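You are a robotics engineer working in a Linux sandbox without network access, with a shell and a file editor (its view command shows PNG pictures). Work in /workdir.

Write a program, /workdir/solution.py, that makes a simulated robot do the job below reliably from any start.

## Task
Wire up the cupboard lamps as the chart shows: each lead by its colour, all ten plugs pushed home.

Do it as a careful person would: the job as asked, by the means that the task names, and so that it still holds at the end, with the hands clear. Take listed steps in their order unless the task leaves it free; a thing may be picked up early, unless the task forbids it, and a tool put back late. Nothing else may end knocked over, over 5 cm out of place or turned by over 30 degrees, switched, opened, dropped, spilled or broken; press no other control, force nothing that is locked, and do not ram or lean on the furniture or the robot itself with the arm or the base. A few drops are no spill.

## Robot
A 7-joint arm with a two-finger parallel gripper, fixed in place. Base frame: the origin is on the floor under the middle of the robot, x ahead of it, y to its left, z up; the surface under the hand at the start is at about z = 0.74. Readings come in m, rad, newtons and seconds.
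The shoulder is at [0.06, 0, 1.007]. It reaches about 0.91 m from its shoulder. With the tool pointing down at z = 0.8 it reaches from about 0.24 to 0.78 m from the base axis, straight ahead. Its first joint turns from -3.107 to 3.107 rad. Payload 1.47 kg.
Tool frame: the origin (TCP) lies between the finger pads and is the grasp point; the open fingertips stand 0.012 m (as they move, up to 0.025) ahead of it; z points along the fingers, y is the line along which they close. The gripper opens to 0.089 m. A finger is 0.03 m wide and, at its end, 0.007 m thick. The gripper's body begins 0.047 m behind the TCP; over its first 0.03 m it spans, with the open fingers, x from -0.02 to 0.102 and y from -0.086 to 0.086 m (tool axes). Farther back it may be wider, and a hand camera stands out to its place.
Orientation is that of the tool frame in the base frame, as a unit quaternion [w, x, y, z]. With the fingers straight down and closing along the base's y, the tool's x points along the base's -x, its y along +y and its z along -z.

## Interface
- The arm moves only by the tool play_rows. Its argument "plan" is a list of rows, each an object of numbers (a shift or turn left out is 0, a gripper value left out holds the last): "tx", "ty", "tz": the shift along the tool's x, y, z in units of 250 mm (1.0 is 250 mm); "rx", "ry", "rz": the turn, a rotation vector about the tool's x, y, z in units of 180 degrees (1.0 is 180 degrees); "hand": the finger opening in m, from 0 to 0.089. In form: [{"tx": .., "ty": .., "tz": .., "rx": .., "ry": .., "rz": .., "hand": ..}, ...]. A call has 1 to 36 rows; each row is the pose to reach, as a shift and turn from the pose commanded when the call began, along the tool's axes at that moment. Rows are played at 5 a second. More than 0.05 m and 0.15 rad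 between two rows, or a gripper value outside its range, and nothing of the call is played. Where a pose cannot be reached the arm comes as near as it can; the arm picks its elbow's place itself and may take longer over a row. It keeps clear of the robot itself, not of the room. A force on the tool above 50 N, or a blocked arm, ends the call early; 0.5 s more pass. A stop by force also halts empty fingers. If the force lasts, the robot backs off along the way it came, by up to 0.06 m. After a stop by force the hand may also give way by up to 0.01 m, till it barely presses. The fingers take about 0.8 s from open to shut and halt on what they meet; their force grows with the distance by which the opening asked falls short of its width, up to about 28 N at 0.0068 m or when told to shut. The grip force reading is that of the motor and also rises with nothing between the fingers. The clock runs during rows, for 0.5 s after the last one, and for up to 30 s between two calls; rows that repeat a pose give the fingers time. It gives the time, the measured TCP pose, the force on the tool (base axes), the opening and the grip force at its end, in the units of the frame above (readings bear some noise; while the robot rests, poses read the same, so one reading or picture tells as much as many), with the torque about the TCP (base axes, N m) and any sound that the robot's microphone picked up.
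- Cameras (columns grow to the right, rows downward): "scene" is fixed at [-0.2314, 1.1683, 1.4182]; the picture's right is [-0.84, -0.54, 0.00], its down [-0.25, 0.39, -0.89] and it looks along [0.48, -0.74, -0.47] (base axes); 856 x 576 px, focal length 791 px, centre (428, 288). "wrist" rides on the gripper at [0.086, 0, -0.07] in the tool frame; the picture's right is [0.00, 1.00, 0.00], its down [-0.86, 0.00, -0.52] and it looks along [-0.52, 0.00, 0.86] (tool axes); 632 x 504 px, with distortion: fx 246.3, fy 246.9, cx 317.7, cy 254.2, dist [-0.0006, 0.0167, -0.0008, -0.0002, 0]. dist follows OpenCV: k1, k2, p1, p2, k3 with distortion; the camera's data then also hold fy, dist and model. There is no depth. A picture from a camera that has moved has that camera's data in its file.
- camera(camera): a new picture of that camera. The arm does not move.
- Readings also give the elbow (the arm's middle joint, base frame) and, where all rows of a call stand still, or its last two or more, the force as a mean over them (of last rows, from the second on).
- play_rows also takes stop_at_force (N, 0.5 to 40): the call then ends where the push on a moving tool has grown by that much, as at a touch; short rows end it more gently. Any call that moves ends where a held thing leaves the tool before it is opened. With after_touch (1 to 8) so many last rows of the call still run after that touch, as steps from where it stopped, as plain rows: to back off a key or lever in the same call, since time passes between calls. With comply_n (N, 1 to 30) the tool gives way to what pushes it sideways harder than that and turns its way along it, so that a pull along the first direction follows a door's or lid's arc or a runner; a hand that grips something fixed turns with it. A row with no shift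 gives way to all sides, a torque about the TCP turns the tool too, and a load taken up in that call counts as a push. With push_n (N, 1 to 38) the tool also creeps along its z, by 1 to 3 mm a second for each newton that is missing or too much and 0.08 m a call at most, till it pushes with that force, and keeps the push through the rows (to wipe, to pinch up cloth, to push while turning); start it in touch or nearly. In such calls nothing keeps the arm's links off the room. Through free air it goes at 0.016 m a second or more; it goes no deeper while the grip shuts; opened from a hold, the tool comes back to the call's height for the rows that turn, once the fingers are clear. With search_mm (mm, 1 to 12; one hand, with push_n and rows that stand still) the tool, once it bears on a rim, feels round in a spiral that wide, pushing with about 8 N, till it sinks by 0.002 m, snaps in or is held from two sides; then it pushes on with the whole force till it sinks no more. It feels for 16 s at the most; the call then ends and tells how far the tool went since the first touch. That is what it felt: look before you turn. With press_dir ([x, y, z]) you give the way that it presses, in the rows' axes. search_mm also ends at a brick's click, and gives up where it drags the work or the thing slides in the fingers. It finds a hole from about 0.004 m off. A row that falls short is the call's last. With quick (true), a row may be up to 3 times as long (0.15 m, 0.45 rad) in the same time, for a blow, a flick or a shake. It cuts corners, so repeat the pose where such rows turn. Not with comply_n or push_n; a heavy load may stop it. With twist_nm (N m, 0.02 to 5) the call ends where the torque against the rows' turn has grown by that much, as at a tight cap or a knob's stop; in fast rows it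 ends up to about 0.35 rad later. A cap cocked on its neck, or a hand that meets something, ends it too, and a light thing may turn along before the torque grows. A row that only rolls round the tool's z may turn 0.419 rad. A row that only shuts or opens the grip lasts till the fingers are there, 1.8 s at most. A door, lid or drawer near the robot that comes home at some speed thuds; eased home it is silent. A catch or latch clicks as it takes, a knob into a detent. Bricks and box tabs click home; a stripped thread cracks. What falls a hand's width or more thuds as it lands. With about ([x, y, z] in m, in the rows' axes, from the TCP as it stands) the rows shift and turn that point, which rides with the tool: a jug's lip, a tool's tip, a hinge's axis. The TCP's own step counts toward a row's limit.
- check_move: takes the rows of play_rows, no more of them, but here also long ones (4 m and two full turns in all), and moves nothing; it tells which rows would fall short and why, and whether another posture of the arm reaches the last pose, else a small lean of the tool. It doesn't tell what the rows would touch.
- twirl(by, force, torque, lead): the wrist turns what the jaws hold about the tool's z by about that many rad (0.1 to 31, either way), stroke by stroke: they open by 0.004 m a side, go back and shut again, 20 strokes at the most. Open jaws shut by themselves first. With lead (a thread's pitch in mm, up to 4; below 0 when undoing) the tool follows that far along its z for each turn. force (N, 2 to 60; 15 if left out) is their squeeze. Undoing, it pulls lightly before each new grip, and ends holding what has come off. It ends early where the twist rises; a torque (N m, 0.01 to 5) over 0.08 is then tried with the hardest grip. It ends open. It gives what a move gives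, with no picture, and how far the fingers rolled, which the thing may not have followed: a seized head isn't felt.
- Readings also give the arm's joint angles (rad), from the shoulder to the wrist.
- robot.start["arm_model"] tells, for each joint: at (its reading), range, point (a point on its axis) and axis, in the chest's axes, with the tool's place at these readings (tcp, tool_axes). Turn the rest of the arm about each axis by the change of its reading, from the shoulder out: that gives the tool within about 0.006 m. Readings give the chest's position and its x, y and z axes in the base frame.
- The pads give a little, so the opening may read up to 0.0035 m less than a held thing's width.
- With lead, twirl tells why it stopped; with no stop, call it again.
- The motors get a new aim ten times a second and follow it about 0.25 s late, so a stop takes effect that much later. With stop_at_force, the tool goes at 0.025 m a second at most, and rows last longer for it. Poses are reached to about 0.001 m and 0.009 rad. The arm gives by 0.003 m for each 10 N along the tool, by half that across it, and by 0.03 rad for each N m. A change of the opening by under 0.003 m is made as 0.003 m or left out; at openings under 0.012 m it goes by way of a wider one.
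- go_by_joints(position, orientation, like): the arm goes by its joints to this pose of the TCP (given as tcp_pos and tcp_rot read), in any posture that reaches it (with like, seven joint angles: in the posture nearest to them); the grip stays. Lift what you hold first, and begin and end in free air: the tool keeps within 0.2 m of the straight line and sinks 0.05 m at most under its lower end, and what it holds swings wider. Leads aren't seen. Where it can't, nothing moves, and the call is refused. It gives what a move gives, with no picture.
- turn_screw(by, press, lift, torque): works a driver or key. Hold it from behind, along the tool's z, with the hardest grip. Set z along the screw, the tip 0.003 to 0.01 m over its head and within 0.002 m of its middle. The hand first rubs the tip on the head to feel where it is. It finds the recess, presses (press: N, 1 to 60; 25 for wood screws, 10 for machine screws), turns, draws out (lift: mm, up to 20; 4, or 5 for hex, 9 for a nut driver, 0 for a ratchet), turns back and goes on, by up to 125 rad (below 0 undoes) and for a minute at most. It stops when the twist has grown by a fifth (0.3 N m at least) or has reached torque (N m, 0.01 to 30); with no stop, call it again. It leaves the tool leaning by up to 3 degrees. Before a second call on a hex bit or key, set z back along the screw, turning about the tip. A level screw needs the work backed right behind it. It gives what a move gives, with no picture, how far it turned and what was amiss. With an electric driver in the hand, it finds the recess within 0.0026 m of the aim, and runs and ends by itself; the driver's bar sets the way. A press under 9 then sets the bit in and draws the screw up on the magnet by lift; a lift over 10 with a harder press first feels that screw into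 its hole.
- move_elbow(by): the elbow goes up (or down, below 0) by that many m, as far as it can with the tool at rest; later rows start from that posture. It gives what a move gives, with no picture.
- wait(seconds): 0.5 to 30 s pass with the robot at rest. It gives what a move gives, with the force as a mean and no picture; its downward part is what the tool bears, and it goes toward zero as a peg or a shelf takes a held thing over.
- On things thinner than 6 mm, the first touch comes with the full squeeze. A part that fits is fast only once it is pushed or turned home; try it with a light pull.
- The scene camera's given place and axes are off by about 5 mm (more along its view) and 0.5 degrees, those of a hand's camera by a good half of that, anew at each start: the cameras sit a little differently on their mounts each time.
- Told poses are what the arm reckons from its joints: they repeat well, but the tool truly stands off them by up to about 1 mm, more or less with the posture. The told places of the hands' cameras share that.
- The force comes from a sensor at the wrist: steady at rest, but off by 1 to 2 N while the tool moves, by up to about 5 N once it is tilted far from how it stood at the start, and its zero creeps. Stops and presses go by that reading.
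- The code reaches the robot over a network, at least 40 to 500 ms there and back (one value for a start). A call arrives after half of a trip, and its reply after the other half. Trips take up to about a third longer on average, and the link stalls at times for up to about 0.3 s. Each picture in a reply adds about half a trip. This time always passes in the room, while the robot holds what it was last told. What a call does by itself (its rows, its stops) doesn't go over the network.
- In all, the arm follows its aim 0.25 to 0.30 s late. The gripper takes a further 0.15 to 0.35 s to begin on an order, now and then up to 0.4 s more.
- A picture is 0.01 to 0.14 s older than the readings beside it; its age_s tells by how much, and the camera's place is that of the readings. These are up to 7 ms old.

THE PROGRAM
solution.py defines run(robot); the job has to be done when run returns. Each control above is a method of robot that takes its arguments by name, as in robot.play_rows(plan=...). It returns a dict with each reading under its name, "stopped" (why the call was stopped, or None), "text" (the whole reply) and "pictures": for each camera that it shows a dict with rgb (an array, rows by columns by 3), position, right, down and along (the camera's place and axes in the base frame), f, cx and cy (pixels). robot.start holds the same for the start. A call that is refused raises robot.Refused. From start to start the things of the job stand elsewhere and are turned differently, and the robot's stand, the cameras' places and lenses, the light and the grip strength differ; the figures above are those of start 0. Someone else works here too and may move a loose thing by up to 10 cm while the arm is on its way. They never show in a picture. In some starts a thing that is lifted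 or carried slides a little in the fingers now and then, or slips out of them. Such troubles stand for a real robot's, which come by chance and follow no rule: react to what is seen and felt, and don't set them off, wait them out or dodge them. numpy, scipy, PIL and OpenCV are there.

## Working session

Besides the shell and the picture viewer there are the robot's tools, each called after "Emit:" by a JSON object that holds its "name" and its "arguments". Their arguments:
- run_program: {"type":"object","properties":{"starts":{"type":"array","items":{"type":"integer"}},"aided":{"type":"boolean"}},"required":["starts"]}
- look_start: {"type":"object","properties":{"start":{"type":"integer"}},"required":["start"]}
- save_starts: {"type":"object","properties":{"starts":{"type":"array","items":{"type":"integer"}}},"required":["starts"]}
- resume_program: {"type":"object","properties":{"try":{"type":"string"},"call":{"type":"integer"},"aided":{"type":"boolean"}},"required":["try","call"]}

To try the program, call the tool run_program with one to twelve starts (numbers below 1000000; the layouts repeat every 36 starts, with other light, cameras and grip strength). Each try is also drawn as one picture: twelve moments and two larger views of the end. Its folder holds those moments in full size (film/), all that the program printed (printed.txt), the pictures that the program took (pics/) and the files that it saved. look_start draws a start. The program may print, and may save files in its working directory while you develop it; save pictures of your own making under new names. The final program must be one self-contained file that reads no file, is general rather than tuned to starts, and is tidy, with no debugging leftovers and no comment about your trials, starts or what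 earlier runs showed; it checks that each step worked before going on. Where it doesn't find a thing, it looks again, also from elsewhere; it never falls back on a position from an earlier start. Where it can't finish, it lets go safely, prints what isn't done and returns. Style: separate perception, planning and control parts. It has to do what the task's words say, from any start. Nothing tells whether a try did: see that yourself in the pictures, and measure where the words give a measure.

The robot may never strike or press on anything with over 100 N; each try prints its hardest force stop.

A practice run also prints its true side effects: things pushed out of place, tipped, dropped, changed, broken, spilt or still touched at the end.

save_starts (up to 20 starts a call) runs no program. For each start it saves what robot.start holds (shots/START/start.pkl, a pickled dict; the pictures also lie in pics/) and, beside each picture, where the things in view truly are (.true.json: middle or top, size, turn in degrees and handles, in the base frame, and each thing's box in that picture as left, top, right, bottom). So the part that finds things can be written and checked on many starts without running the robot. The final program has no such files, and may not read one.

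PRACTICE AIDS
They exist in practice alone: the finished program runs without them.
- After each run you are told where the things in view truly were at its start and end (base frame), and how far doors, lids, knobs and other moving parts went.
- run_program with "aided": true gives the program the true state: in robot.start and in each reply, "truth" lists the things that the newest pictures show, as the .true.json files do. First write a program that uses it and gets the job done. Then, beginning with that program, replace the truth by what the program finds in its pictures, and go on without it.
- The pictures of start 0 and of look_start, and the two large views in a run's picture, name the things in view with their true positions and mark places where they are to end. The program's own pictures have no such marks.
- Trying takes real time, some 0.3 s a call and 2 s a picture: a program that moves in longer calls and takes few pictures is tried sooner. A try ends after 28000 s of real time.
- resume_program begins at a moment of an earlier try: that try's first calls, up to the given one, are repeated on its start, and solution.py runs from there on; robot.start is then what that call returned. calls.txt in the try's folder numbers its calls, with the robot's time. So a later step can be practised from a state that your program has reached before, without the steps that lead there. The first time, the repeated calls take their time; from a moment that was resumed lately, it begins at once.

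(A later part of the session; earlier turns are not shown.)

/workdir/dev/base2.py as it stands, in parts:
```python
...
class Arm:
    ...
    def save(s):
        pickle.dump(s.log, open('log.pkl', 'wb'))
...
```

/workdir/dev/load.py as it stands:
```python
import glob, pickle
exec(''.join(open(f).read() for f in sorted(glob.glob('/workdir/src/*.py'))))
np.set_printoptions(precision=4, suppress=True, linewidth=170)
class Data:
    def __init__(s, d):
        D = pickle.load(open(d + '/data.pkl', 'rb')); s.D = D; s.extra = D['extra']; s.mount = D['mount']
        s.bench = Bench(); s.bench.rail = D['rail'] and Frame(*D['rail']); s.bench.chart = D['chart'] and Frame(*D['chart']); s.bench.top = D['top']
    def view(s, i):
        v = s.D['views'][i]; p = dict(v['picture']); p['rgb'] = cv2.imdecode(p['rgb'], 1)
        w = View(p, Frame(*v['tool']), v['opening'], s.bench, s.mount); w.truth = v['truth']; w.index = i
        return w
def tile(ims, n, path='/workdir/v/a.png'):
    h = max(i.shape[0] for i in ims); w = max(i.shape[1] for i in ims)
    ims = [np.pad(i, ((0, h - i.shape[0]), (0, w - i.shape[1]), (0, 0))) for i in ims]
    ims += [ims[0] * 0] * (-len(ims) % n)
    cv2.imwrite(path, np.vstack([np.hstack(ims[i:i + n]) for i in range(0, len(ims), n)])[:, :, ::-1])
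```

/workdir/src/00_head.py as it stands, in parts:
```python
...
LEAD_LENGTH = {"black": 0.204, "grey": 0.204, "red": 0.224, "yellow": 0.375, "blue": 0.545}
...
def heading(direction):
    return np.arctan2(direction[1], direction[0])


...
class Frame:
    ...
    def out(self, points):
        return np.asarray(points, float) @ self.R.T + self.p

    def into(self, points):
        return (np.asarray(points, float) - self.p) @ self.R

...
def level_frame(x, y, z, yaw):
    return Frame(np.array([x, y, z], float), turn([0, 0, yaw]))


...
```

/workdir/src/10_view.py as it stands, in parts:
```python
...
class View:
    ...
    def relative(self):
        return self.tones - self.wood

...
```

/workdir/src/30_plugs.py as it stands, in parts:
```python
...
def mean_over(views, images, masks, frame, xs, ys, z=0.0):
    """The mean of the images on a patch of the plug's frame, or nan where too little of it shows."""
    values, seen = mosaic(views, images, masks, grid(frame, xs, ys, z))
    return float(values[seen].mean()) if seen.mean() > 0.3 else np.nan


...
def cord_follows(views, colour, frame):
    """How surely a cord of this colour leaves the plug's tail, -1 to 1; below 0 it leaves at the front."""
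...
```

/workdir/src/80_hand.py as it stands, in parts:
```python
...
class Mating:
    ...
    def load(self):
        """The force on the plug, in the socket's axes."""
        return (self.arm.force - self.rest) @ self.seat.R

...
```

Emit:
{"name": "run_program", "arguments": {"starts": [0,1,2,3,4,6,7,8], "aided": true}}

```text
start 0: the program ran to its end; ended at 771 s after 510 calls; force stops 0; side effects: none; picture: runs/014_start0/film.png
truly, at the start (base frame, m): black lead middle [0.28, 0.359, 0.745]; black plug middle [0.32, 0.453, 0.747], turned -113.0 degrees; black plug middle [0.24, 0.266, 0.746], turned 156.0 degrees; grey lead middle [0.288, 0.427, 0.743]; grey plug middle [0.254, 0.523, 0.746], turned -63.0 degrees; grey plug middle [0.321, 0.33, 0.746], turned 133.0 degrees; red lead middle [0.345, 0.051, 0.743]; red plug middle [0.325, 0.161, 0.746], turned -99.0 degrees; red plug middle [0.357, -0.06, 0.746], turned -80.0 degrees; yellow lead middle [0.376, 0.033, 0.743]; yellow plug middle [0.374, 0.219, 0.746], turned -171.0 degrees; yellow plug middle [0.375, -0.154, 0.746], turned -131.0 degrees; blue lead middle [0.622, 0.186, 0.742]; blue plug middle [0.677, 0.452, 0.746], turned -180.0 degrees; blue plug middle [0.567, -0.08, 0.746], turned -153.0 degrees; wiring chart middle [0.735, 0.169, 0.873], turned -100.0 degrees
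truly, at the end (base frame, m): black lead middle [0.361, 0.448, 0.768]; black plug middle [0.416, 0.406, 0.776], turned 84.0 degrees; black plug middle [0.415, 0.491, 0.776], turned 15.0 degrees; grey lead middle [0.361, 0.314, 0.767]; grey plug middle [0.416, 0.271, 0.776], turned 2.0 degrees; grey plug middle [0.416, 0.356, 0.776], turned -112.0 degrees; red lead middle [0.358, 0.104, 0.767]; red plug middle [0.416, 0.051, 0.776], turned 23.0 degrees; red plug middle [0.416, 0.156, 0.776], turned 91.0 degrees; yellow lead middle [0.34, 0.074, 0.758]; yellow plug middle [0.416, 0.191, 0.776], turned 10.0 degrees; yellow plug middle [0.416, -0.049, 0.776], turned -90.0 degrees; blue lead middle [0.311, 0.042, 0.755]; blue plug middle [0.416, -0.149, 0.776], turned 90.0 degrees; blue plug middle [0.416, 0.226, 0.776], turned 171.0 degrees
All ten plugs are home.

start 1: the program ran to its end; ended at 875 s after 509 calls; force stops 0; side effects: none; picture: runs/014_start1/film.png
truly, at the start (base frame, m): black lead middle [0.424, 0.553, 0.745]; black plug middle [0.399, 0.651, 0.746], turned -84.0 degrees; black plug middle [0.469, 0.462, 0.747], turned -58.0 degrees; grey lead middle [0.438, 0.543, 0.743]; grey plug middle [0.487, 0.632, 0.746], turned -91.0 degrees; grey plug middle [0.395, 0.451, 0.746], turned -90.0 degrees; red lead middle [0.472, 0.204, 0.743]; red plug middle [0.453, 0.314, 0.746], turned 94.0 degrees; red plug middle [0.492, 0.094, 0.746], turned 99.0 degrees; yellow lead middle [0.478, 0.028, 0.744]; yellow plug middle [0.498, 0.212, 0.747], turned -101.0 degrees; yellow plug middle [0.475, -0.159, 0.746], turned -80.0 degrees; blue lead middle [0.702, 0.264, 0.742]; blue plug middle [0.681, 0.535, 0.746], turned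 -163.0 degrees; blue plug middle [0.723, -0.007, 0.746], turned -137.0 degrees
truly, at the end (base frame, m): black lead middle [0.461, 0.499, 0.769]; black plug middle [0.516, 0.541, 0.776], turned 87.0 degrees; black plug middle [0.515, 0.456, 0.776], turned -15.0 degrees; grey lead middle [0.462, 0.364, 0.765]; grey plug middle [0.516, 0.321, 0.776], turned 23.0 degrees; grey plug middle [0.516, 0.406, 0.776], turned 155.0 degrees; red lead middle [0.459, 0.154, 0.766]; red plug middle [0.516, 0.101, 0.776], turned 68.0 degrees; red plug middle [0.516, 0.206, 0.776], turned 114.0 degrees; yellow lead middle [0.44, 0.126, 0.758]; yellow plug middle [0.516, 0.001, 0.776], turned 90.0 degrees; yellow plug middle [0.516, 0.241, 0.776], turned -97.0 degrees; blue lead middle [0.411, 0.091, 0.755]; blue plug middle [0.516, -0.099, 0.776], turned 90.0 degrees; blue plug middle [0.516, 0.276, 0.776], turned -175.0 degrees
All ten plugs are home.

start 2: the program ran to its end; ended at 1530 s after 833 calls; force stops 0; side effects: none; picture: runs/014_start2/film.png
truly, at the start (base frame, m): black lead middle [0.303, 0.445, 0.743]; black plug middle [0.318, 0.546, 0.746], turned -98.0 degrees; black plug middle [0.287, 0.345, 0.746], turned -97.0 degrees; grey lead middle [0.387, 0.53, 0.743]; grey plug middle [0.426, 0.624, 0.746], turned -113.0 degrees; grey plug middle [0.348, 0.436, 0.746], turned -115.0 degrees; red lead middle [0.406, 0.085, 0.743]; red plug middle [0.37, 0.191, 0.746], turned -77.0 degrees; red plug middle [0.442, -0.021, 0.746], turned -73.0 degrees; yellow lead middle [0.342, 0.063, 0.743]; yellow plug middle [0.298, 0.245, 0.746], turned -161.0 degrees; yellow plug middle [0.386, -0.118, 0.746], turned -146.0 degrees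; blue lead middle [0.648, 0.296, 0.742]; blue plug middle [0.606, 0.564, 0.746], turned -159.0 degrees; blue plug middle [0.69, 0.027, 0.746], turned -133.0 degrees
truly, at the end (base frame, m): black lead middle [0.387, 0.504, 0.759]; black plug middle [0.341, 0.42, 0.746], turned 146.0 degrees; black plug middle [0.465, 0.541, 0.776], turned -89.0 degrees; grey lead middle [0.412, 0.359, 0.765]; grey plug middle [0.466, 0.321, 0.776], turned 92.0 degrees; grey plug middle [0.465, 0.406, 0.776], turned 93.0 degrees; red lead middle [0.408, 0.154, 0.765]; red plug middle [0.466, 0.101, 0.776], turned 87.0 degrees; red plug middle [0.465, 0.206, 0.775], turned 165.0 degrees; yellow lead middle [0.39, 0.121, 0.756]; yellow plug middle [0.466, 0.241, 0.776], turned -90.0 degrees; yellow plug middle [0.466, 0.001, 0.776], turned -132.0 degrees; blue lead middle [0.361, 0.091, 0.755]; blue plug middle [0.466, -0.099, 0.776], turned 90.0 degrees; blue plug middle [0.466, 0.276, 0.776], turned 131.0 degrees
Setback with black: no plug that can be taken is in sight.
Setback with black: the black plug is not where it was.
Setback with black: the fingers did not close on the plug.
Setback with black: no plug that can be taken is in sight.
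Setback with black: no plug that can be taken is in sight.
Setback with black: the black plug is not where it was.
Setback with black: no plug that can be taken is in sight.
Setback with black: no plug that can be taken is in sight.
Setback with grey: no way was found to lay the lead out.
Setback with grey: no way was found to lay the lead out.
Setback with grey: no way was found to lay the lead out.
Setback with grey: no way was found to lay the lead out.
Setback with grey: no way was found to lay the lead out.
Not done: no plug is home in dimmer IN.

start 3: the program ran to its end; ended at 968 s after 517 calls; force stops 0; side effects: none; picture: runs/014_start3/film.png
truly, at the start (base frame, m): black lead middle [0.445, 0.413, 0.743]; black plug middle [0.456, 0.514, 0.746], turned -95.0 degrees; black plug middle [0.434, 0.312, 0.746], turned -95.0 degrees; grey lead middle [0.38, 0.537, 0.743]; grey plug middle [0.416, 0.632, 0.746], turned -111.0 degrees; grey plug middle [0.343, 0.442, 0.746], turned -114.0 degrees; red lead middle [0.469, 0.063, 0.743]; red plug middle [0.474, 0.175, 0.746], turned -98.0 degrees; red plug middle [0.464, -0.049, 0.746], turned -94.0 degrees; yellow lead middle [0.419, 0.192, 0.743]; yellow plug middle [0.408, 0.378, 0.746], turned -171.0 degrees; yellow plug middle [0.431, 0.005, 0.746], turned -157.0 degrees; blue lead middle [0.669, 0.225, 0.742]; blue plug middle [0.674, 0.497, 0.746], turned -169.0 degrees; blue plug middle [0.664, -0.047, 0.746], turned -142.0 degrees
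truly, at the end (base frame, m): black lead middle [0.461, 0.498, 0.77]; black plug middle [0.515, 0.541, 0.776], turned 160.0 degrees; black plug middle [0.515, 0.456, 0.777], turned -9.0 degrees; grey lead middle [0.461, 0.364, 0.768]; grey plug middle [0.516, 0.406, 0.776], turned 101.0 degrees; grey plug middle [0.516, 0.321, 0.776], turned -102.0 degrees; red lead middle [0.458, 0.154, 0.766]; yellow lead middle [0.44, 0.12, 0.756]; blue lead middle [0.411, 0.091, 0.754]; blue plug middle [0.516, -0.099, 0.775], turned 90.0 degrees
All ten plugs are home.

start 4: the program ran to its end; ended at 742 s after 510 calls; force stops 0; side effects: none; picture: runs/014_start4/film.png
truly, at the start (base frame, m): black lead middle [0.348, 0.49, 0.743]; black plug middle [0.359, 0.591, 0.746], turned -95.0 degrees; black plug middle [0.337, 0.389, 0.746], turned -95.0 degrees; grey lead middle [0.242, 0.382, 0.743]; grey plug middle [0.235, 0.483, 0.746], turned -86.0 degrees; grey plug middle [0.249, 0.28, 0.746], turned -88.0 degrees; red lead middle [0.303, 0.086, 0.743]; red plug middle [0.353, 0.185, 0.746], turned -100.0 degrees; red plug middle [0.255, -0.015, 0.746], turned -163.0 degrees; yellow lead middle [0.337, 0.099, 0.743]; yellow plug middle [0.358, 0.284, 0.746], turned -119.0 degrees; yellow plug middle [0.32, -0.087, 0.746], turned -137.0 degrees; blue lead middle [0.559, 0.204, 0.742]; blue plug middle [0.553, 0.476, 0.746], turned -167.0 degrees; blue plug middle [0.565, -0.068, 0.746], turned -140.0 degrees
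truly, at the end (base frame, m): black lead middle [0.361, 0.448, 0.768]; black plug middle [0.416, 0.406, 0.776], turned 87.0 degrees; black plug middle [0.416, 0.491, 0.776], turned 21.0 degrees; grey lead middle [0.361, 0.314, 0.769]; grey plug middle [0.416, 0.356, 0.776], turned -96.0 degrees; grey plug middle [0.416, 0.271, 0.776], turned 14.0 degrees; red lead middle [0.358, 0.104, 0.767]; red plug middle [0.416, 0.156, 0.776], turned 116.0 degrees; red plug middle [0.416, 0.051, 0.776], turned 97.0 degrees; yellow lead middle [0.339, 0.071, 0.756]; yellow plug middle [0.416, 0.191, 0.776], turned -90.0 degrees; yellow plug middle [0.415, -0.049, 0.775], turned -179.0 degrees; blue lead middle [0.312, 0.042, 0.754]; blue plug middle [0.415, 0.226, 0.775], turned 0.0 degrees; blue plug middle [0.416, -0.149, 0.776], turned -90.0 degrees
All ten plugs are home.

start 6: the program ran to its end; ended at 981 s after 649 calls; force stops 0; side effects: none; picture: runs/014_start6/film.png
truly, at the start (base frame, m): black lead middle [0.384, 0.435, 0.743]; black plug middle [0.389, 0.537, 0.746], turned -92.0 degrees; black plug middle [0.38, 0.334, 0.746], turned -91.0 degrees; grey lead middle [0.319, 0.41, 0.743]; grey plug middle [0.301, 0.511, 0.746], turned -80.0 degrees; grey plug middle [0.336, 0.31, 0.746], turned -83.0 degrees; red lead middle [0.356, 0.102, 0.743]; red plug middle [0.342, 0.213, 0.746], turned -88.0 degrees; red plug middle [0.37, -0.009, 0.746], turned -84.0 degrees; yellow lead middle [0.244, 0.071, 0.743]; yellow plug middle [0.227, 0.257, 0.746], turned -169.0 degrees; yellow plug middle [0.26, -0.115, 0.746], turned -155.0 degrees; blue lead middle [0.592, 0.255, 0.742]; blue plug middle [0.566, 0.525, 0.746], turned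 -162.0 degrees; blue plug middle [0.619, -0.016, 0.746], turned -136.0 degrees
truly, at the end (base frame, m): black lead middle [0.387, 0.436, 0.77]; black plug middle [0.415, 0.406, 0.777], turned 163.0 degrees; black plug middle [0.415, 0.491, 0.777], turned -18.0 degrees; grey lead middle [0.361, 0.314, 0.767]; grey plug middle [0.415, 0.356, 0.775], turned -1.0 degrees; grey plug middle [0.415, 0.271, 0.776], turned 169.0 degrees; red lead middle [0.358, 0.104, 0.767]; red plug middle [0.416, 0.051, 0.776], turned 124.0 degrees; red plug middle [0.416, 0.156, 0.776], turned 94.0 degrees; yellow lead middle [0.339, 0.075, 0.758]; yellow plug middle [0.416, -0.049, 0.776], turned 90.0 degrees; yellow plug middle [0.415, 0.191, 0.775], turned 176.0 degrees; blue lead middle [0.31, 0.04, 0.754]; blue plug middle [0.416, -0.149, 0.776], turned 90.0 degrees; blue plug middle [0.415, 0.226, 0.775], turned 180.0 degrees
Setback with black: there is no room to take the black plug.
Setback with black: there is no room to take the black plug.
Setback with black: no plug that can be taken is in sight.
All ten plugs are home.

start 7: the program ran to its end; ended at 1272 s after 713 calls; force stops 0; side effects: none; picture: runs/014_start7/film.png
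truly, at the start (base frame, m): black lead middle [0.498, 0.384, 0.743]; black plug middle [0.453, 0.475, 0.746], turned 116.0 degrees; black plug middle [0.543, 0.292, 0.746], turned 126.0 degrees; grey lead middle [0.528, 0.481, 0.744]; grey plug middle [0.578, 0.569, 0.746], turned -158.0 degrees; grey plug middle [0.468, 0.399, 0.747], turned -128.0 degrees; red lead middle [0.586, 0.014, 0.743]; red plug middle [0.602, 0.125, 0.746], turned -104.0 degrees; red plug middle [0.57, -0.096, 0.746], turned -99.0 degrees; yellow lead middle [0.539, -0.031, 0.743]; yellow plug middle [0.554, 0.155, 0.746], turned -179.0 degrees; yellow plug middle [0.523, -0.217, 0.746], turned -165.0 degrees; blue lead middle [0.782, 0.164, 0.742]; blue plug middle [0.799, 0.435, 0.746], turned -171.0 degrees; blue plug middle [0.766, -0.108, 0.746], turned -145.0 degrees
truly, at the end (base frame, m): black lead middle [0.561, 0.398, 0.768]; black plug middle [0.615, 0.441, 0.776], turned 9.0 degrees; black plug middle [0.616, 0.356, 0.776], turned 46.0 degrees; grey lead middle [0.561, 0.264, 0.768]; grey plug middle [0.616, 0.221, 0.776], turned -2.0 degrees; grey plug middle [0.616, 0.306, 0.776], turned 164.0 degrees; red lead middle [0.558, 0.054, 0.766]; red plug middle [0.616, 0.106, 0.776], turned 68.0 degrees; red plug middle [0.616, 0.001, 0.776], turned 98.0 degrees; yellow lead middle [0.54, 0.021, 0.756]; yellow plug middle [0.616, 0.141, 0.776], turned -90.0 degrees; yellow plug middle [0.616, -0.099, 0.776], turned -163.0 degrees; blue lead middle [0.781, 0.161, 0.742]; blue plug middle [0.801, 0.431, 0.746], turned -140.0 degrees; basket divider middle [0.735, 0.834, 0.809], turned -90.0 degrees; basket divider middle [0.735, 0.884, 0.809], turned -90.0 degrees
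Setback with blue: no way was found to lay the lead out.
Setback with blue: no way was found to lay the lead out.
Setback with blue: no way was found to lay the lead out.
Setback with blue: no way was found to lay the lead out.
Setback with blue: no way was found to lay the lead out.
Setback with blue: no way was found to lay the lead out.
Setback with blue: no way was found to lay the lead out.
Setback with blue: no way was found to lay the lead out.
Not done: no plug is home in splitter A, coffee lamp.

start 8: the program ran to its end; ended at 963 s after 507 calls; force stops 0; side effects: none; picture: runs/014_start8/film.png
truly, at the start (base frame, m): black lead middle [0.464, 0.373, 0.743]; black plug middle [0.438, 0.471, 0.746], turned -75.0 degrees; black plug middle [0.49, 0.274, 0.746], turned -74.0 degrees; grey lead middle [0.385, 0.459, 0.743]; grey plug middle [0.37, 0.56, 0.746], turned -82.0 degrees; grey plug middle [0.401, 0.359, 0.746], turned -84.0 degrees; red lead middle [0.456, 0.116, 0.744]; red plug middle [0.472, 0.226, 0.747], turned -100.0 degrees; red plug middle [0.446, 0.004, 0.746], turned 40.0 degrees; yellow lead middle [0.46, 0.19, 0.743]; yellow plug middle [0.436, 0.375, 0.746], turned 105.0 degrees; yellow plug middle [0.484, 0.005, 0.746], turned 155.0 degrees; blue lead middle [0.712, 0.154, 0.742]; blue plug middle [0.734, 0.425, 0.746], turned -172.0 degrees; blue plug middle [0.691, -0.117, 0.746], turned -146.0 degrees
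truly, at the end (base frame, m): black lead middle [0.461, 0.448, 0.768]; black plug middle [0.516, 0.406, 0.776], turned -172.0 degrees; black plug middle [0.516, 0.491, 0.776], turned 17.0 degrees; grey lead middle [0.461, 0.313, 0.77]; grey plug middle [0.516, 0.356, 0.776], turned -82.0 degrees; grey plug middle [0.516, 0.271, 0.776], turned -61.0 degrees; red lead middle [0.458, 0.104, 0.767]; red plug middle [0.516, 0.156, 0.776], turned -58.0 degrees; red plug middle [0.516, 0.051, 0.776], turned 173.0 degrees; yellow lead middle [0.44, 0.075, 0.758]; yellow plug middle [0.516, 0.191, 0.776], turned -64.0 degrees; yellow plug middle [0.516, -0.049, 0.776], turned -90.0 degrees; blue lead middle [0.411, 0.041, 0.755]; blue plug middle [0.516, -0.149, 0.776], turned 90.0 degrees; blue plug middle [0.516, 0.226, 0.776], turned 120.0 degrees
All ten plugs are home.
```

```bash
cd /workdir; dev/lg.py 014
```

```text
014_start0: |46 gre 10N |92 gre 13N |136 bla 12N |184 bla 10N |227 red 10N |272 red 15N |318 yel 7N |366 yel 12N |424 blu 14N |474 blu 8N t=770.7 real=1070
014_start1: |44 bla 18N |95 bla 9N |137 gre 11N |184 gre 8N |225 red 10N |271 red 10N |314 yel 8N |359 yel 16N |418 blu 11N |469 blu 16N t=874.8 real=1140
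014_start2: |44 bla 9N !85 no plug that can be taken is in sight
    !98 the black plug is not where it was
    |112 bla !115 the fingers did not close on the plug
    (pop#139) unplug power unit OUT 0.0000 |157 bla 16N !202 no plug that can be taken is in sight
    !210 no plug that can be taken is in sight
    !223 the black plug is not where it was
    (pop#248) unplug power unit OUT 0.0003 |267 bla 8N !306 no plug that can be taken is in sight
    !314 no plug that can be taken is in sight
    |327 gre !332 no way was found to lay the lead out
    |351 red miss feel 17N |411 red 9N |452 gre !457 no way was found to lay the lead out
    |476 yel 10N |521 yel 13N |568 gre !573 no way was found to lay the lead out
    |592 gre !597 no way was found to lay the lead out
    |615 gre !620 no way was found to lay the lead out
    |641 gre 9N |687 gre 16N |747 blu 10N |795 blu 11N t=1530.0 real=1897
014_start3: |44 bla 14N |92 bla 13N |137 gre 16N |187 gre 17N |237 red 14N |283 red 11N |325 yel 14N |373 yel 13N |431 blu 14N |481 blu 8N t=967.8 real=1217
014_start4: |46 bla 14N |96 bla 9N |139 gre 8N |182 gre 10N |224 red 9N |269 red 9N |311 yel 13N |360 yel 16N |421 blu 14N |470 blu 16N t=741.6 real=1028
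014_start6: |46 bla 13N !95 there is no room to take the black plug
    !109 there is no room to take the black plug
    !118 no plug that can be taken is in sight
    (pop#140) unplug dimmer IN 0.0000 |158 gre 14N |207 gre 10N |249 bla 21N |304 bla 16N |350 red 11N |399 red 16N |451 yel 9N |499 yel 17N |560 blu 21N |612 blu 8N t=980.6 real=1303
014_start7: |44 bla 15N |91 bla 8N |135 gre 9N |181 gre 17N |230 red 11N |274 red 16N |320 yel 13N |366 yel 10N |424 blu !429 no way was found to lay the lead out
    |463 blu !468 no way was found to lay the lead out
    |502 blu !507 no way was found to lay the lead out
    |540 blu !545 no way was found to lay the lead out
    |579 blu !584 no way was found to lay the lead out
    |617 blu !622 no way was found to lay the lead out
    |655 blu !660 no way was found to lay the lead out
    |693 blu !698 no way was found to lay the lead out
    t=1271.6 real=1410
014_start8: |44 bla 8N |88 bla 11N |130 gre 10N |174 gre 16N |222 red 11N |268 red 16N |317 yel 9N |362 yel 12N |419 blu 12N |467 blu 16N t=962.6 real=1227
```

View /workdir/runs/014_start2/film.png

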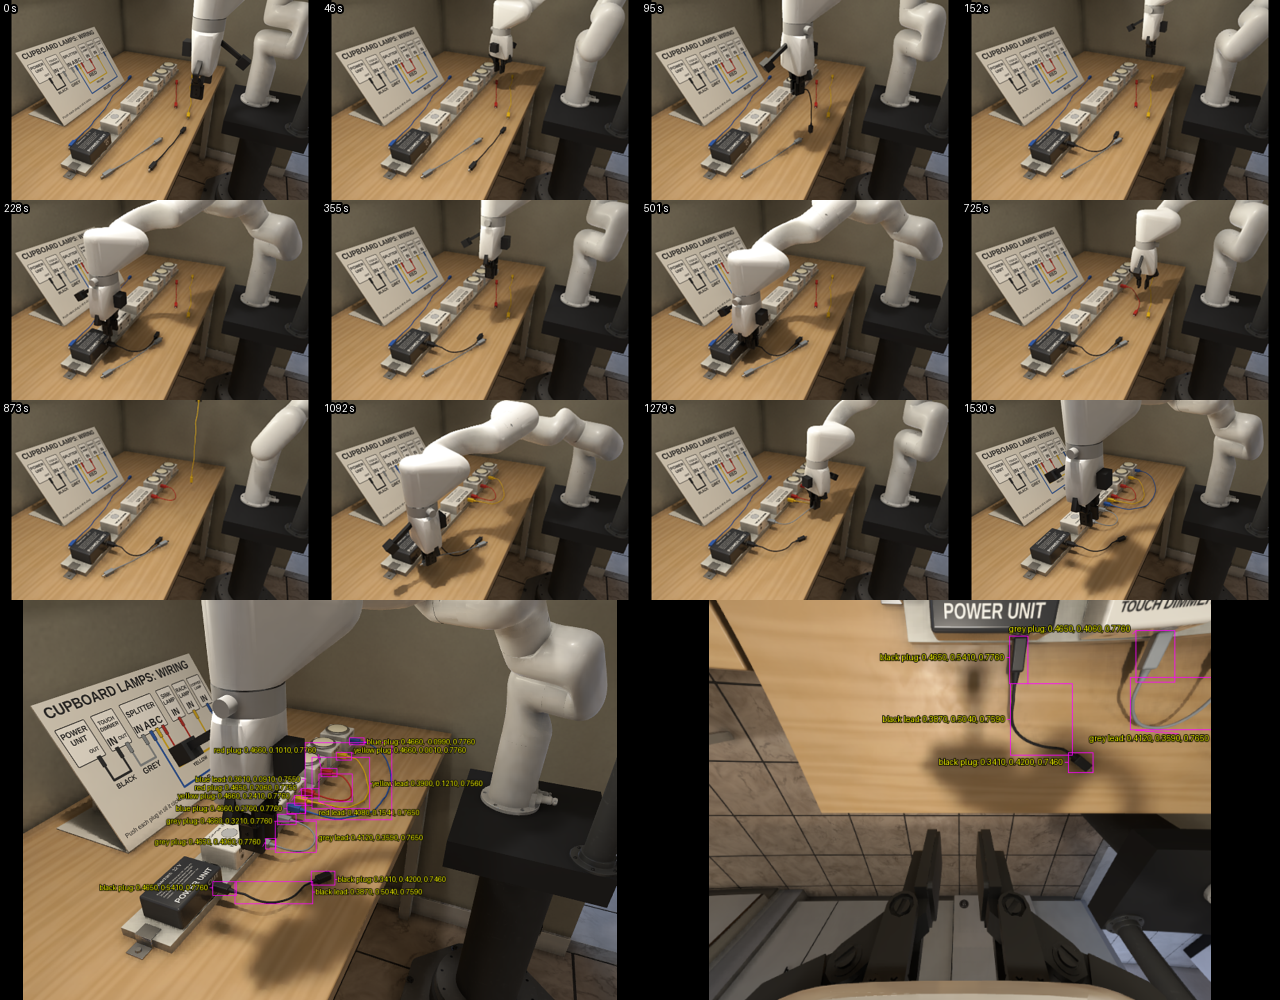

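```bash
cd /workdir; cat > dev/la0.py <<'EOF'
exec(open('/workdir/dev/load.py').read())
import sys, re, ast
for run in sorted(glob.glob('/workdir/runs/%s_*' % sys.argv[1])):
    d = Data(run); b = d.bench; V = d.D['views']; L = open(run + '/log.txt').read().split('\n'); vi = 0; out = run[-7:]
    for l in L:
        m = re.match(r'  #\d+ view (\d+)', l)
        if m: vi = int(m.group(1))
        if l.startswith('> plan_lay') and not l.endswith('None'):
            c = l.split()[2]; m = re.search(r'F\((\[.*?\]) ypr(\[.*?\])', l); p = np.array(ast.literal_eval(m.group(1))); yaw = ast.literal_eval(m.group(2))[0]
            ts = {tuple(t['centre']) for v in V[vi + 2:vi + 6] for t in v['truth'] if t['name'] == c + ' plug' and t['centre'][2] < 0.765}
            f = level_frame(*p, np.radians(yaw))
            out += ' | %s plan%s err%s' % (c[:3], (b.rail.into(p)[:2] * 1000).round().astype(int), [(f.into(t)[:2] * 1000).round().astype(int).tolist() for t in ts])
    print(out)
EOF
python3 dev/la0.py 014; grep -n "find_plugs" runs/014_start2/log.txt | sed -n '1,3p' | cut -c1-700; grep "find_plugs" runs/014_start7/log.txt | sed -n '10p' | cut -c1-400;  dev/lg.py 014_start7 420 429 | cut -c1-200
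```

```text
_start0 | gre plan[ 256 -128] err[[8, -14]] | bla plan[ -68 -109] err[[-14, 34]] | red plan[ 499 -134] err[[-16, -21]] | yel plan[ 624 -137] err[[-22, -17]] | blu plan[ 764 -129] err[[-29, -31]]
_start1 | bla plan[ -42 -153] err[[-7, 14]] | gre plan[ 262 -153] err[[-9, -12]] | red plan[ 281 -142] err[[-14, 22]] | yel plan[ 624 -137] err[[-30, -33]] | blu plan[ 764 -129] err[[-26, -27]]
_start2 | bla plan[158 -92] err[[-19, -26]] | bla plan[ 153 -109] err[[-19, -31]] | bla plan[ 153 -109] err[[-32, -38]] | red plan[ 265 -107] err[[-19, 29]] | yel plan[ 216 -137] err[[-18, 28]] | gre plan[ 262 -153] err[[-3, 21]] | blu plan[ 764 -129] err[[-35, -20]]
_start3 | bla plan[ 107 -146] err[[13, -8]] | gre plan[  78 -132] err[[-18, 32]] | red plan[ 478 -166] err[[-10, -17]] | yel plan[ 221 -154] err[[-18, 25]] | blu plan[ 764 -129] err[[-28, -29]]
_start4 | bla plan[ -65 -117] err[[-13, 33]] | gre plan[ 113 -146] err[[13, 8]] | red plan[ 291 -158] err[[-10, 10]] | yel plan[ 221 -154] err[[-13, 18]] | blu plan[ 764 -129] err[[-36, -15]]
_start6 | bla plan[-73 -92] err[[-18, 23]] | gre plan[ 113 -146] err[[14, 7]] | bla plan[ 112 -141] err[[11, -21]] | red plan[ 507 -116] err[[-18, -28]] | yel plan[ 631 -102] err[[-30, -28]] | blu plan[ 764 -129] err[[-25, -26]]
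_start7 | bla plan[ 146 -124] err[[-9, -20]] | gre plan[ 237 -152] err[[13, -8]] | red plan[ 291 -158] err[[-11, 18]] | yel plan[ 221 -154] err[[-16, 25]]
_start8 | bla plan[ -71 -101] err[[-20, 33]] | gre plan[ 262 -153] err[[-7, -16]] | red plan[ 286 -150] err[[-11, 18]] | yel plan[ 624 -137] err[[-23, -18]] | blu plan[ 764 -129] err[[-24, -27]]
42:> find_plugs  -> [red F([0.442, -0.0209, 0.7462] ypr[-72.0, 0.0, -0.0]) m0.95, yellow F([0.3859, -0.1183, 0.7461] ypr[-77.0, 1.0, -0.0]) m0.95, red F([0.3706, 0.1906, 0.7462] ypr[109.0, 0.0, 1.0]) m0.94, yellow F([0.2982, 0.2449, 0.7463] ypr[105.0, 0.0, 0.0]) m0.93, black F([0.288, 0.3445, 0.7461] ypr[-99.0, 0.0, -0.0]) m0.91, black F([0.3179, 0.5459, 0.7462] ypr[82.0, -0.0, 0.0]) m0.90, grey F([0.4255, 0.624, 0.7477] ypr[70.0, 1.0, 1.0]) m0.81, grey F([0.3484, 0.4369, 0.7475] ypr[-112.0, -2.0, 0.0]) m0.77]
114:> find_plugs  -> [yellow F([0.386, -0.1182, 0.7463] ypr[-77.0, 1.0, -0.0]) m0.95, red F([0.442, -0.021, 0.7464] ypr[-72.0, 0.0, -0.0]) m0.95, red F([0.3706, 0.1904, 0.7462] ypr[109.0, -0.0, 0.0]) m0.93, yellow F([0.2981, 0.2448, 0.7463] ypr[105.0, 0.0, 0.0]) m0.93, black F([0.3666, 0.4083, 0.7458] ypr[-87.0, -0.0, -1.0]) m0.86, grey F([0.4255, 0.6242, 0.7474] ypr[70.0, 1.0, 1.0]) m0.81, grey F([0.3486, 0.4369, 0.7478] ypr[-112.0, -2.0, 1.0]) m0.80, black F([0.4638, 0.5342, 0.7463] ypr[-177.0, -0.0, -0.0]) m0.56]
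125:> find_plugs  -> [yellow F([0.386, -0.118, 0.7463] ypr[-77.0, 0.0, -0.0]) m0.95, red F([0.4422, -0.021, 0.7465] ypr[-72.0, -0.0, 0.0]) m0.94, red F([0.3707, 0.1907, 0.7467] ypr[109.0, 0.0, -0.0]) m0.93, yellow F([0.2983, 0.2446, 0.746] ypr[105.0, -0.0, 0.0]) m0.93, black F([0.3667, 0.4082, 0.7459] ypr[-88.0, 0.0, -1.0]) m0.88, grey F([0.4259, 0.626, 0.7462] ypr[69.0, 0.0, 1.0]) m0.81, grey F([0.3487, 0.4377, 0.7474] ypr[-113.0, -1.0, -0.0]) m0.78, black F([0.3662, 0.4687, 0.746] ypr[-108.0, 0.0, -1.0]) m0.46]
> find_plugs  -> [blue F([0.7978, 0.4361, 0.7464] ypr[87.0, -0.0, 0.0]) m0.94, blue F([0.7658, -0.105, 0.7466] ypr[-93.0, 0.0, 0.0]) m0.90]
  #420 go_b 0  t 743.9 [.4201,-.0096,.9769] ypr [-92.6,.1,.1] F [.2,.6,.6] w .0221 q [-0,-.4,0,2.4,0,1.1,1.6] 
  #421 play 12  t 747.2 [.7701,-.0189,.8463] ypr [-92.6,.1,.1] F [.2,.6,.3] w .0221 q [-0,1.1,-0,.7,0,1.3,1.6] 
  #422 view 85
> _recognise  -> blue F([.7657,-.1066,.7465] ypr[-93,-0,0]) m.98
  #423 play 5  t 750.1 [.766,-.1011,.8206] ypr [-93.2,.1,.1] F [.1,.8,.4] w .0221 q [-.1,1.1,-0,.7,0,1.3,1.5] 
  #424 view 86
> _recognise  -> blue F([.7658,-.1062,.747] ypr[-93,0,0]) m.94
> approach blue F([.7658,-.105,.7466] ypr[-93,0,0]) m.90 -> G(F([.7661,-.1002,.7666] ypr[-93,0,180]) c.0)
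  #425 play 3  t 752.8 [.7659,-.0998,.791] ypr [-93.1,.1,.1] F [.2,.8,.6] w .0221 q [-.1,1.1,-0,.8,0,1.2,1.5] 
  #426 play 10 {5} t 755.8 [.7659,-.1001,.7663] ypr [-93.1,.1,.1] F [.3,.5,0] w .0221 q [-.1,1.2,-0,.8,0,1.2,1.5] 
  #427 play 1  t 757.5 [.7659,-.1001,.7664] ypr [-93.6,.1,.1] F [0,.7,.4] w .0127 q [-.1,1.2,-0,.8,0,1.2,1.5] 
  #428 play 4 {12.0} t 760.5 [.7662,-.1,.8112] ypr [-93.6,.2,-0] F [.3,.8,.1] w .0127 q [-.1,1.1,-0,.7,0,1.3,1.5] 
  #429 view 87
> plan_lay blue F([.5012,-.3214,.7464] ypr[-99,0,0]) -> None
> plan_lay blue F([.5043,-.3017,.7464] ypr[-99,0,0]) -> None
> plan_lay blue F([.4752,-.3167,.7464] ypr[-102,0,0]) -> None
> plan_lay blue F([.5274,-.3249,.7464] ypr[-96,0,0]) -> None
> plan_lay blue F([.4793,-.2971,.7464] ypr[-102,0,0]) -> None
> plan_lay blue F([.5295,-.305,.7464] ypr[-96,0,0]) -> None
> plan_lay blue F([.4741,.2963,.7464] ypr[102,0,0]) -> None
> plan_lay blue F([.4546,-.2912,.7464] ypr[-105,0,0]) -> None
> plan_lay blue F([.4783,.2767,.7464] ypr[102,0,0]) -> None
> plan_lay blue F([.4495,-.3106,.7464] ypr[-105,0,0]) -> None
> plan_lay blue F([.4536,.2707,.7464] ypr[105,0,0]) -> None
> plan_lay blue F([.4484,.29,.7464] ypr[105,0,0]) -> None
> plan_lay blue F([.5001,.3011,.7464] ypr[99,0,0]) -> None
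> plan_lay blue F([.5033,.2814,.7464] ypr[99,0,0]) -> None
> plan_lay blue F([.4303,-.2841,.7464] ypr[-108,0,0]) -> None
> plan_lay blue F([.4293,.2635,.7464] ypr[108,0,0]) -> None
> plan_lay blue F([.5263,.3046,.7464] ypr[96,0,0]) -> None
> plan_lay blue F([.5284,.2847,.7464] ypr[96,0,0]) -> None
! step  SETBACK no way was found to lay the lead out
```

```bash
cd /workdir; cat > dev/fp0.py <<'EOF'
exec(open('/workdir/dev/load.py').read())
import sys, re, ast
from collections import defaultdict
T = defaultdict(list); F = defaultdict(list); missed = []
for run in sorted(glob.glob('/workdir/runs/%s_*' % sys.argv[1])):
    d = Data(run); b = d.bench; V = d.D['views']; L = open(run + '/log.txt').read().split('\n'); vi = 0
    for l in L:
        m = re.match(r'  #\d+ view (\d+)', l)
        if m: vi = int(m.group(1))
        if l.startswith(('> find_plugs', '> _recognise')):
            kind = l[2:6]
            ts = {(t['name'][:-5], tuple(t['centre'])) for v in V[vi - (3 if kind == 'find' else 0):vi + 1] for t in v['truth'] if t['name'].endswith(' plug') and t['centre'][2] < 0.765}
            got = set()
            for c, p, mm in re.findall(r'(\w+) F\((\[.*?\]) ypr\[.*?\]\) m([-0-9.]+)', l):
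                p = np.array(ast.literal_eval(p)); near = [t for t in ts if np.linalg.norm(p[:2] - t[1][:2]) < 0.006]
                if near and near[0][0] == c: T[kind, c].append(float(mm)); got.add(near[0])
                else: F[kind, c].append((float(mm), run[-2:], vi, near and near[0][0]))
            if kind == 'find': missed += [(run[-2:], vi, t) for t in ts - got if t[0] != 'blue' and b.rail.into(V[vi]['picture']['position'])[1] < 0.05]
for k in sorted(T): print(k, len(T[k]), np.sort(T[k])[:6], 'false', sorted(F[k], reverse=True)[:8])
print('missed', missed)
EOF
python3 dev/fp0.py 014; dev/lg.py 014_start6 88 96 | grep -v play | cut -c1-200; python3 - <<'EOF'
exec(open('/workdir/dev/load.py').read())
import re
def idx(run, call):
    return [int(m.group(2)) for m in re.finditer(r'#(\d+) view (\d+)', open(f'/workdir/runs/{run}/log.txt').read()) if int(m.group(1)) <= call][-1]
ims=[]
for run, call, back in (('014_start6',95,0),('014_start2',112,1),('014_start2',112,0),('014_start2',98,0)):
    d=Data('/workdir/runs/'+run); v=d.view(idx(run,call)-back); ims.append(cv2.resize(v.rgb[110:370,170:470],None,fx=2,fy=2))
tile(ims,2)
EOF
```

```text
('_rec', 'black') 40 [0.74 0.75 0.8  0.83 0.83 0.83] false [(0.66, 't2', 32, []), (0.56, 't2', 26, []), (0.51, 't2', 33, []), (0.49, 't2', 58, [])]
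('_rec', 'blue') 44 [0.91 0.92 0.93 0.93 0.93 0.93] false []
('_rec', 'grey') 42 [0.91 0.91 0.91 0.92 0.92 0.92] false []
('_rec', 'red') 32 [0.9  0.94 0.94 0.94 0.94 0.94] false []
('_rec', 'yellow') 32 [0.9  0.9  0.9  0.91 0.91 0.91] false []
('find', 'black') 58 [0.73 0.73 0.74 0.74 0.74 0.74] false [(0.86, 't1', 92, []), (0.84, 't2', 143, []), (0.83, 't3', 92, []), (0.8, 't4', 92, []), (0.79, 't7', 147, []), (0.79, 't2', 158, []), (0.78, 't7', 105, []), (0.78, 't7', 91, [])]
('find', 'blue') 36 [0.84 0.84 0.85 0.86 0.87 0.87] false []
('find', 'grey') 89 [0.73 0.75 0.76 0.76 0.76 0.76] false [(0.46, 't2', 57, [])]
('find', 'red') 112 [0.81 0.91 0.91 0.91 0.91 0.91] false []
('find', 'yellow') 146 [0.75 0.76 0.76 0.76 0.84 0.85] false []
missed [('t2', 49, ('black', (0.349, 0.417, 0.749))), ('t2', 49, ('grey', (0.335, 0.437, 0.746))), ('t2', 53, ('black', (0.349, 0.417, 0.749))), ('t2', 53, ('grey', (0.335, 0.437, 0.746))), ('t2', 57, ('black', (0.349, 0.417, 0.749))), ('t2', 57, ('grey', (0.335, 0.437, 0.746)))]
  #88 view 20
  #89 go_b 0  t 134.9 [.304,-.1386,.9599] ypr [0,0,.1] F [.1,.3,.1] w .022 q [-.5,-.7,0,2.6,0,1.2,-.5] 
  #90 view 21
> check_sockets  -> {'dimmer IN': .0}
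  #91 go_b 0  t 140.7 [.3141,.4563,.865] ypr [86.9,-.2,0] F [0,.2,.1] w .022 q [1,.3,0,2,-0,.9,-.4] 
  #93 view 22
> _recognise  -> black F([.3193,.541,.7461] ypr[86,-0,-0]) m.86
  #95 view 23
> _recognise  -> black F([.3195,.541,.7455] ypr[86,1,-2]) m.75
! approach black F([.3195,.5413,.7461] ypr[87,-0,1]) m.76 SETBACK there is no room to take the black plug
! step  SETBACK there is no room to take the black plug
```

View /workdir/v/a.png

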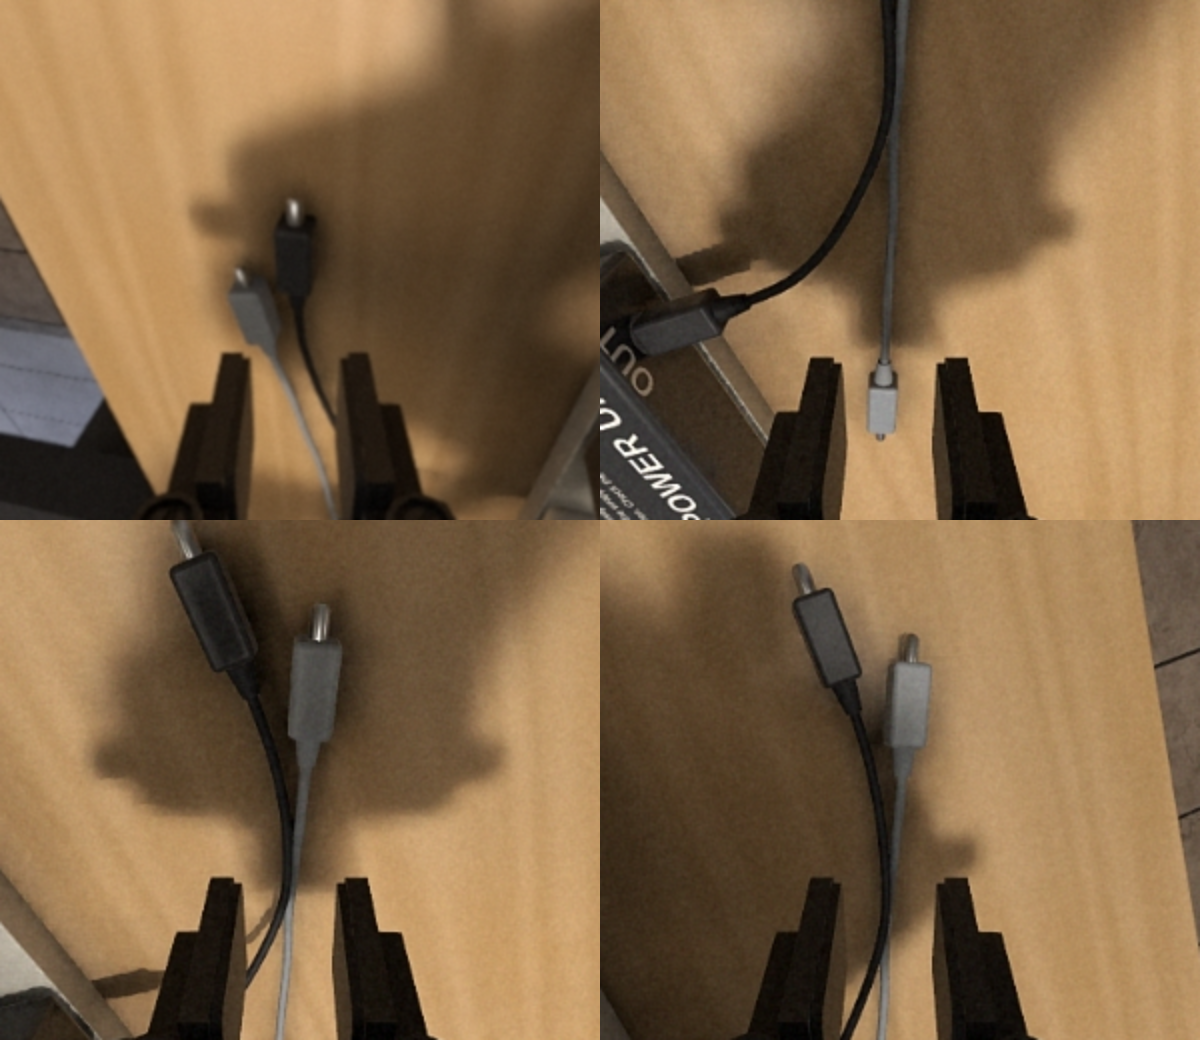

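```bash
cd /workdir; cat > dev/fp1.py <<'EOF'
exec(open('/workdir/dev/load.py').read())
import sys, re, ast
from multiprocessing import Pool
def feats(views, f):
    m = [v.on_table for v in views]
    xs, ys = np.linspace(-0.011, 0.011, 9), np.linspace(-0.004, 0.004, 5)
    pale = mean_over(views, [np.clip(v.paleness, -1, 2) for v in views], m, f, xs, ys, 0.003)
    dark = mean_over(views, [v.relative[..., 2] for v in views], m, f, xs, ys, 0.003)
    bar = mean_over(views, [np.clip(v.paleness, -1, 2) for v in views], m, f, np.linspace(0.018, 0.022, 3), np.linspace(-0.001, 0.001, 3))
    return [pale, dark, bar, cord_follows(views, 'black', f)]
def one(run):
    d = Data(run); b = d.bench; V = d.D['views']; L = open(run + '/log.txt').read().split('\n'); vi = 0; out = []; n = 0
    for l in L:
        m = re.match(r'  #\d+ view (\d+)', l)
        if m: vi = int(m.group(1))
        if l.startswith(('> find_plugs', '> _recognise')) and 'black' in l:
            kind = l[2:6]; ids = range(vi - (3 if kind == 'find' else 0), vi + 1)
            ts = {tuple(t['centre']) for i in ids for t in V[i]['truth'] if t['name'] == 'black plug'}
            vs = [d.view(i) for i in ids]
            for p, y, mm in re.findall(r'black F\((\[.*?\]) ypr(\[.*?\])\) m([-0-9.]+)', l):
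                f = level_frame(*ast.literal_eval(p), np.radians(ast.literal_eval(y)[0]))
                true = any(np.linalg.norm(f.p - t) < 0.006 for t in ts)
                views = sorted(vs, key=lambda view: np.linalg.norm(view.camera.p - f.p))[:3]
                out.append((true, kind == 'find', int(run.split('start')[-1]), vi, float(mm), *feats(views, f), *b.rail.into(f.p)[:2]))
    return out
if __name__ == '__main__':
    with Pool(2) as p: R = np.array(sum(p.map(one, sorted(glob.glob('/workdir/runs/%s_*' % sys.argv[1]))), []))
    np.save('/workdir/v/fp1.npy', R)
    np.set_printoptions(precision=2, linewidth=200)
    for k in (0, 1):
        T = R[(R[:, 0] == 1) & (R[:, 1] == k)]; print('true', k, len(T), 'min', np.nanmin(T[:, 4:9], axis=0), 'med', np.nanmedian(T[:, 4:9], axis=0), 'max', np.nanmax(T[:, 4:9], axis=0))
    F = R[R[:, 0] == 0]; F = F[np.argsort(-F[:, 4])]; print(len(F)); print(F[F[:, 10] < 0][:28, 1:]); print(F[F[:, 10] > 0][:6, 1:])
EOF
OMP_NUM_THREADS=1 python3 dev/fp1.py 014
```

```text
true 0 40 min [ 0.74  0.66 -1.04  0.2   0.25] med [ 0.88  0.82 -0.57  0.68  0.68] max [ 0.93  0.92 -0.08  0.81  0.76]
true 1 58 min [ 0.73  0.69 -0.9   0.25  0.51] med [ 0.84  0.8  -0.62  0.46  0.7 ] max [ 0.92  0.84 -0.5   0.71  0.81]
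189
[[  1.     1.    92.     0.86  -0.67  -0.02  -0.38   0.57   0.32  -0.01]
 [  1.     2.   143.     0.84  -0.41  -0.35  -0.13   0.49   0.31  -0.01]
 [  1.     3.    92.     0.83  -0.62  -0.    -0.38   0.56   0.31  -0.01]
 [  1.     4.    92.     0.8   -0.58   0.01  -0.38   0.58   0.31  -0.01]
 [  1.     2.   158.     0.79  -0.52  -0.03  -0.42   0.24   0.31  -0.01]
 [  1.     7.   147.     0.79  -0.4   -0.32  -0.11   0.58   0.31  -0.01]
 [  1.     7.    91.     0.78   0.21  -0.19  -0.03   0.48   0.14  -0.01]
 [  1.     7.   105.     0.78  -0.43  -0.31  -0.1    0.54   0.31  -0.01]
 [  1.     7.   133.     0.77   0.19  -0.21  -0.02   0.56   0.14  -0.01]
 [  1.     7.   175.     0.76   0.15  -0.22  -0.04   0.49   0.14  -0.01]
 [  1.     2.   166.     0.75  -0.52  -0.11  -0.43   0.26   0.31  -0.01]
 [  1.     2.    57.     0.71  -0.03  -0.48   0.02   0.46   0.    -0.02]
 [  1.     2.   143.     0.7   -0.03  -0.49   0.03   0.54   0.    -0.02]
 [  1.     2.    83.     0.7   -0.06  -0.51   0.     0.54   0.    -0.02]
 [  1.     2.    31.     0.69  -0.03  -0.5    0.03   0.56   0.    -0.02]
 [  1.     2.   129.     0.68  -0.56  -0.04  -0.34   0.7    0.31  -0.02]
 [  1.     8.    77.     0.68  -0.38  -0.46  -0.     0.52   0.35  -0.01]
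 [  1.     8.    69.     0.68  -0.41  -0.46   0.02   0.51   0.35  -0.01]
 [  1.     8.    92.     0.67  -0.37  -0.47  -0.01   0.5    0.35  -0.01]
 [  1.     2.   136.     0.67  -0.59  -0.53  -0.42   0.63   0.35  -0.02]
 [  1.     2.   158.     0.66  -0.39  -0.46   0.02   0.52   0.35  -0.02]
 [  1.     2.   143.     0.66  -0.56  -0.61  -0.22   0.66   0.46  -0.02]
 [  1.     2.   113.     0.66  -0.58  -0.54  -0.42   0.62   0.35  -0.02]
 [  0.     2.    32.     0.66   0.53  -0.34   0.11   0.04   0.07  -0.11]
 [  1.     2.   181.     0.66  -0.4   -0.48  -0.02   0.5    0.35  -0.02]
 [  1.     2.   150.     0.66  -0.38  -0.45   0.02   0.55   0.35  -0.02]
 [  1.     2.   106.     0.65  -0.39  -0.47   0.04   0.45   0.35  -0.02]
 [  1.     2.   166.     0.65  -0.39  -0.46   0.01   0.5    0.35  -0.02]]
[]
```

```bash
cd /workdir; cat > dev/la1.py <<'EOF'
exec(open('/workdir/dev/load.py').read())
import sys, re, ast
rows = []
for run in sorted(sum((glob.glob('/workdir/runs/%s_*' % a) for a in sys.argv[1:]), [])):
    d = Data(run); b = d.bench; V = d.D['views']; L = open(run + '/log.txt').read().split('\n'); vi = 0; cur = None
    for l in L:
        m = re.match(r'  #\d+ view (\d+)', l)
        if m: vi = int(m.group(1))
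        if l.startswith('> plan_lay') and not l.endswith('None'):
            c = l.split()[2]; m = re.search(r'F\((\[.*?\]) ypr(\[.*?\])', l); cur = (c, level_frame(*ast.literal_eval(m.group(1)), np.radians(ast.literal_eval(m.group(2))[0])))
        if l.startswith('> insert') and cur:
            seat = np.array(ast.literal_eval(re.search(r'F\((\[.*?\])', l).group(1))); sx = b.rail.into(seat)[0]
        if l.startswith('> find_plugs') and cur:
            c, f = cur; cur = None
            m = [(np.array(ast.literal_eval(p)), ast.literal_eval(y)[0]) for p, y in re.findall(c + r' F\((\[.*?\]) ypr(\[.*?\])', l)]
            m = [q for q in m if np.linalg.norm(q[0] - f.p) < 0.07]
            if m:
                pl, ac = b.rail.into(f.p), b.rail.into(m[0][0]); sg = np.sign(pl[0] - sx)
                ang = lambda y: np.degrees(np.arctan2(-np.sin(y - heading(b.rail.R[:, 0])), sg * np.cos(y - heading(b.rail.R[:, 0]))))
                rows.append((LEAD_LENGTH[c] * 1000, ang(heading(f.R[:, 0])), 1000 * sg * (pl[0] - sx), -1000 * pl[1], 1000 * sg * (ac[0] - pl[0]), -1000 * (ac[1] - pl[1]), ang(np.radians(m[0][1]))))
print('L angle along out  d_along d_out final_angle'); print(np.array(sorted(rows)).round().astype(int).tolist())
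EOF
python3 dev/la1.py 014
```

```text
L angle along out  d_along d_out final_angle
[[204, 15, 158, 92, -23, 18, -3], [204, 15, 158, 92, -26, 21, -3], [204, 18, 156, 101, -28, 23, 3], [204, 21, 153, 109, -27, 27, 14], [204, 21, 153, 109, -44, 25, 10], [204, 24, 150, 117, -27, 25, 17], [204, 27, 146, 124, -18, 14, 18], [204, 30, 142, 132, -32, 19, 12], [204, 33, 121, 128, -2, 16, 16], [204, 39, 127, 153, -14, 3, 27], [204, 39, 127, 153, -17, 7, 31], [204, 39, 112, 141, -5, 24, 31], [204, 39, 127, 153, 11, -18, 27], [204, 39, 127, 153, -16, 5, 29], [204, 42, 107, 146, 4, 15, 30], [204, 42, 107, 146, 5, 14, 30], [204, 42, 107, 146, 6, 14, 29], [204, 45, 102, 152, 2, 16, 34], [224, 18, 175, 107, -27, 22, 2], [224, 21, 172, 116, -27, 20, 5], [224, 27, 164, 134, -24, 11, 8], [224, 30, 159, 142, -24, 11, 16], [224, 33, 154, 150, -19, 8, 19], [224, 36, 149, 158, -18, 9, 25], [224, 36, 149, 158, -15, 3, 19], [224, 39, 143, 166, -17, 7, 27], [375, 9, 331, 102, -35, 24, -1], [375, 15, 324, 137, -38, 24, 6], [375, 15, 324, 137, -24, 22, 9], [375, 15, 324, 137, -27, 11, 5], [375, 15, 324, 137, -26, 12, 3], [375, 18, 319, 154, -22, 19, 13], [375, 18, 319, 154, -20, 13, 12], [375, 18, 319, 154, -26, 18, 10], [545, 9, 499, 129, -29, 23, 3], [545, 9, 499, 129, -28, 23, 3], [545, 9, 499, 129, -31, 25, 0], [545, 9, 499, 129, -29, 22, 0], [545, 9, 499, 129, -36, 9, -10], [545, 9, 499, 129, -38, 14, -8], [545, 9, 499, 129, -33, 26, 2]]
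```

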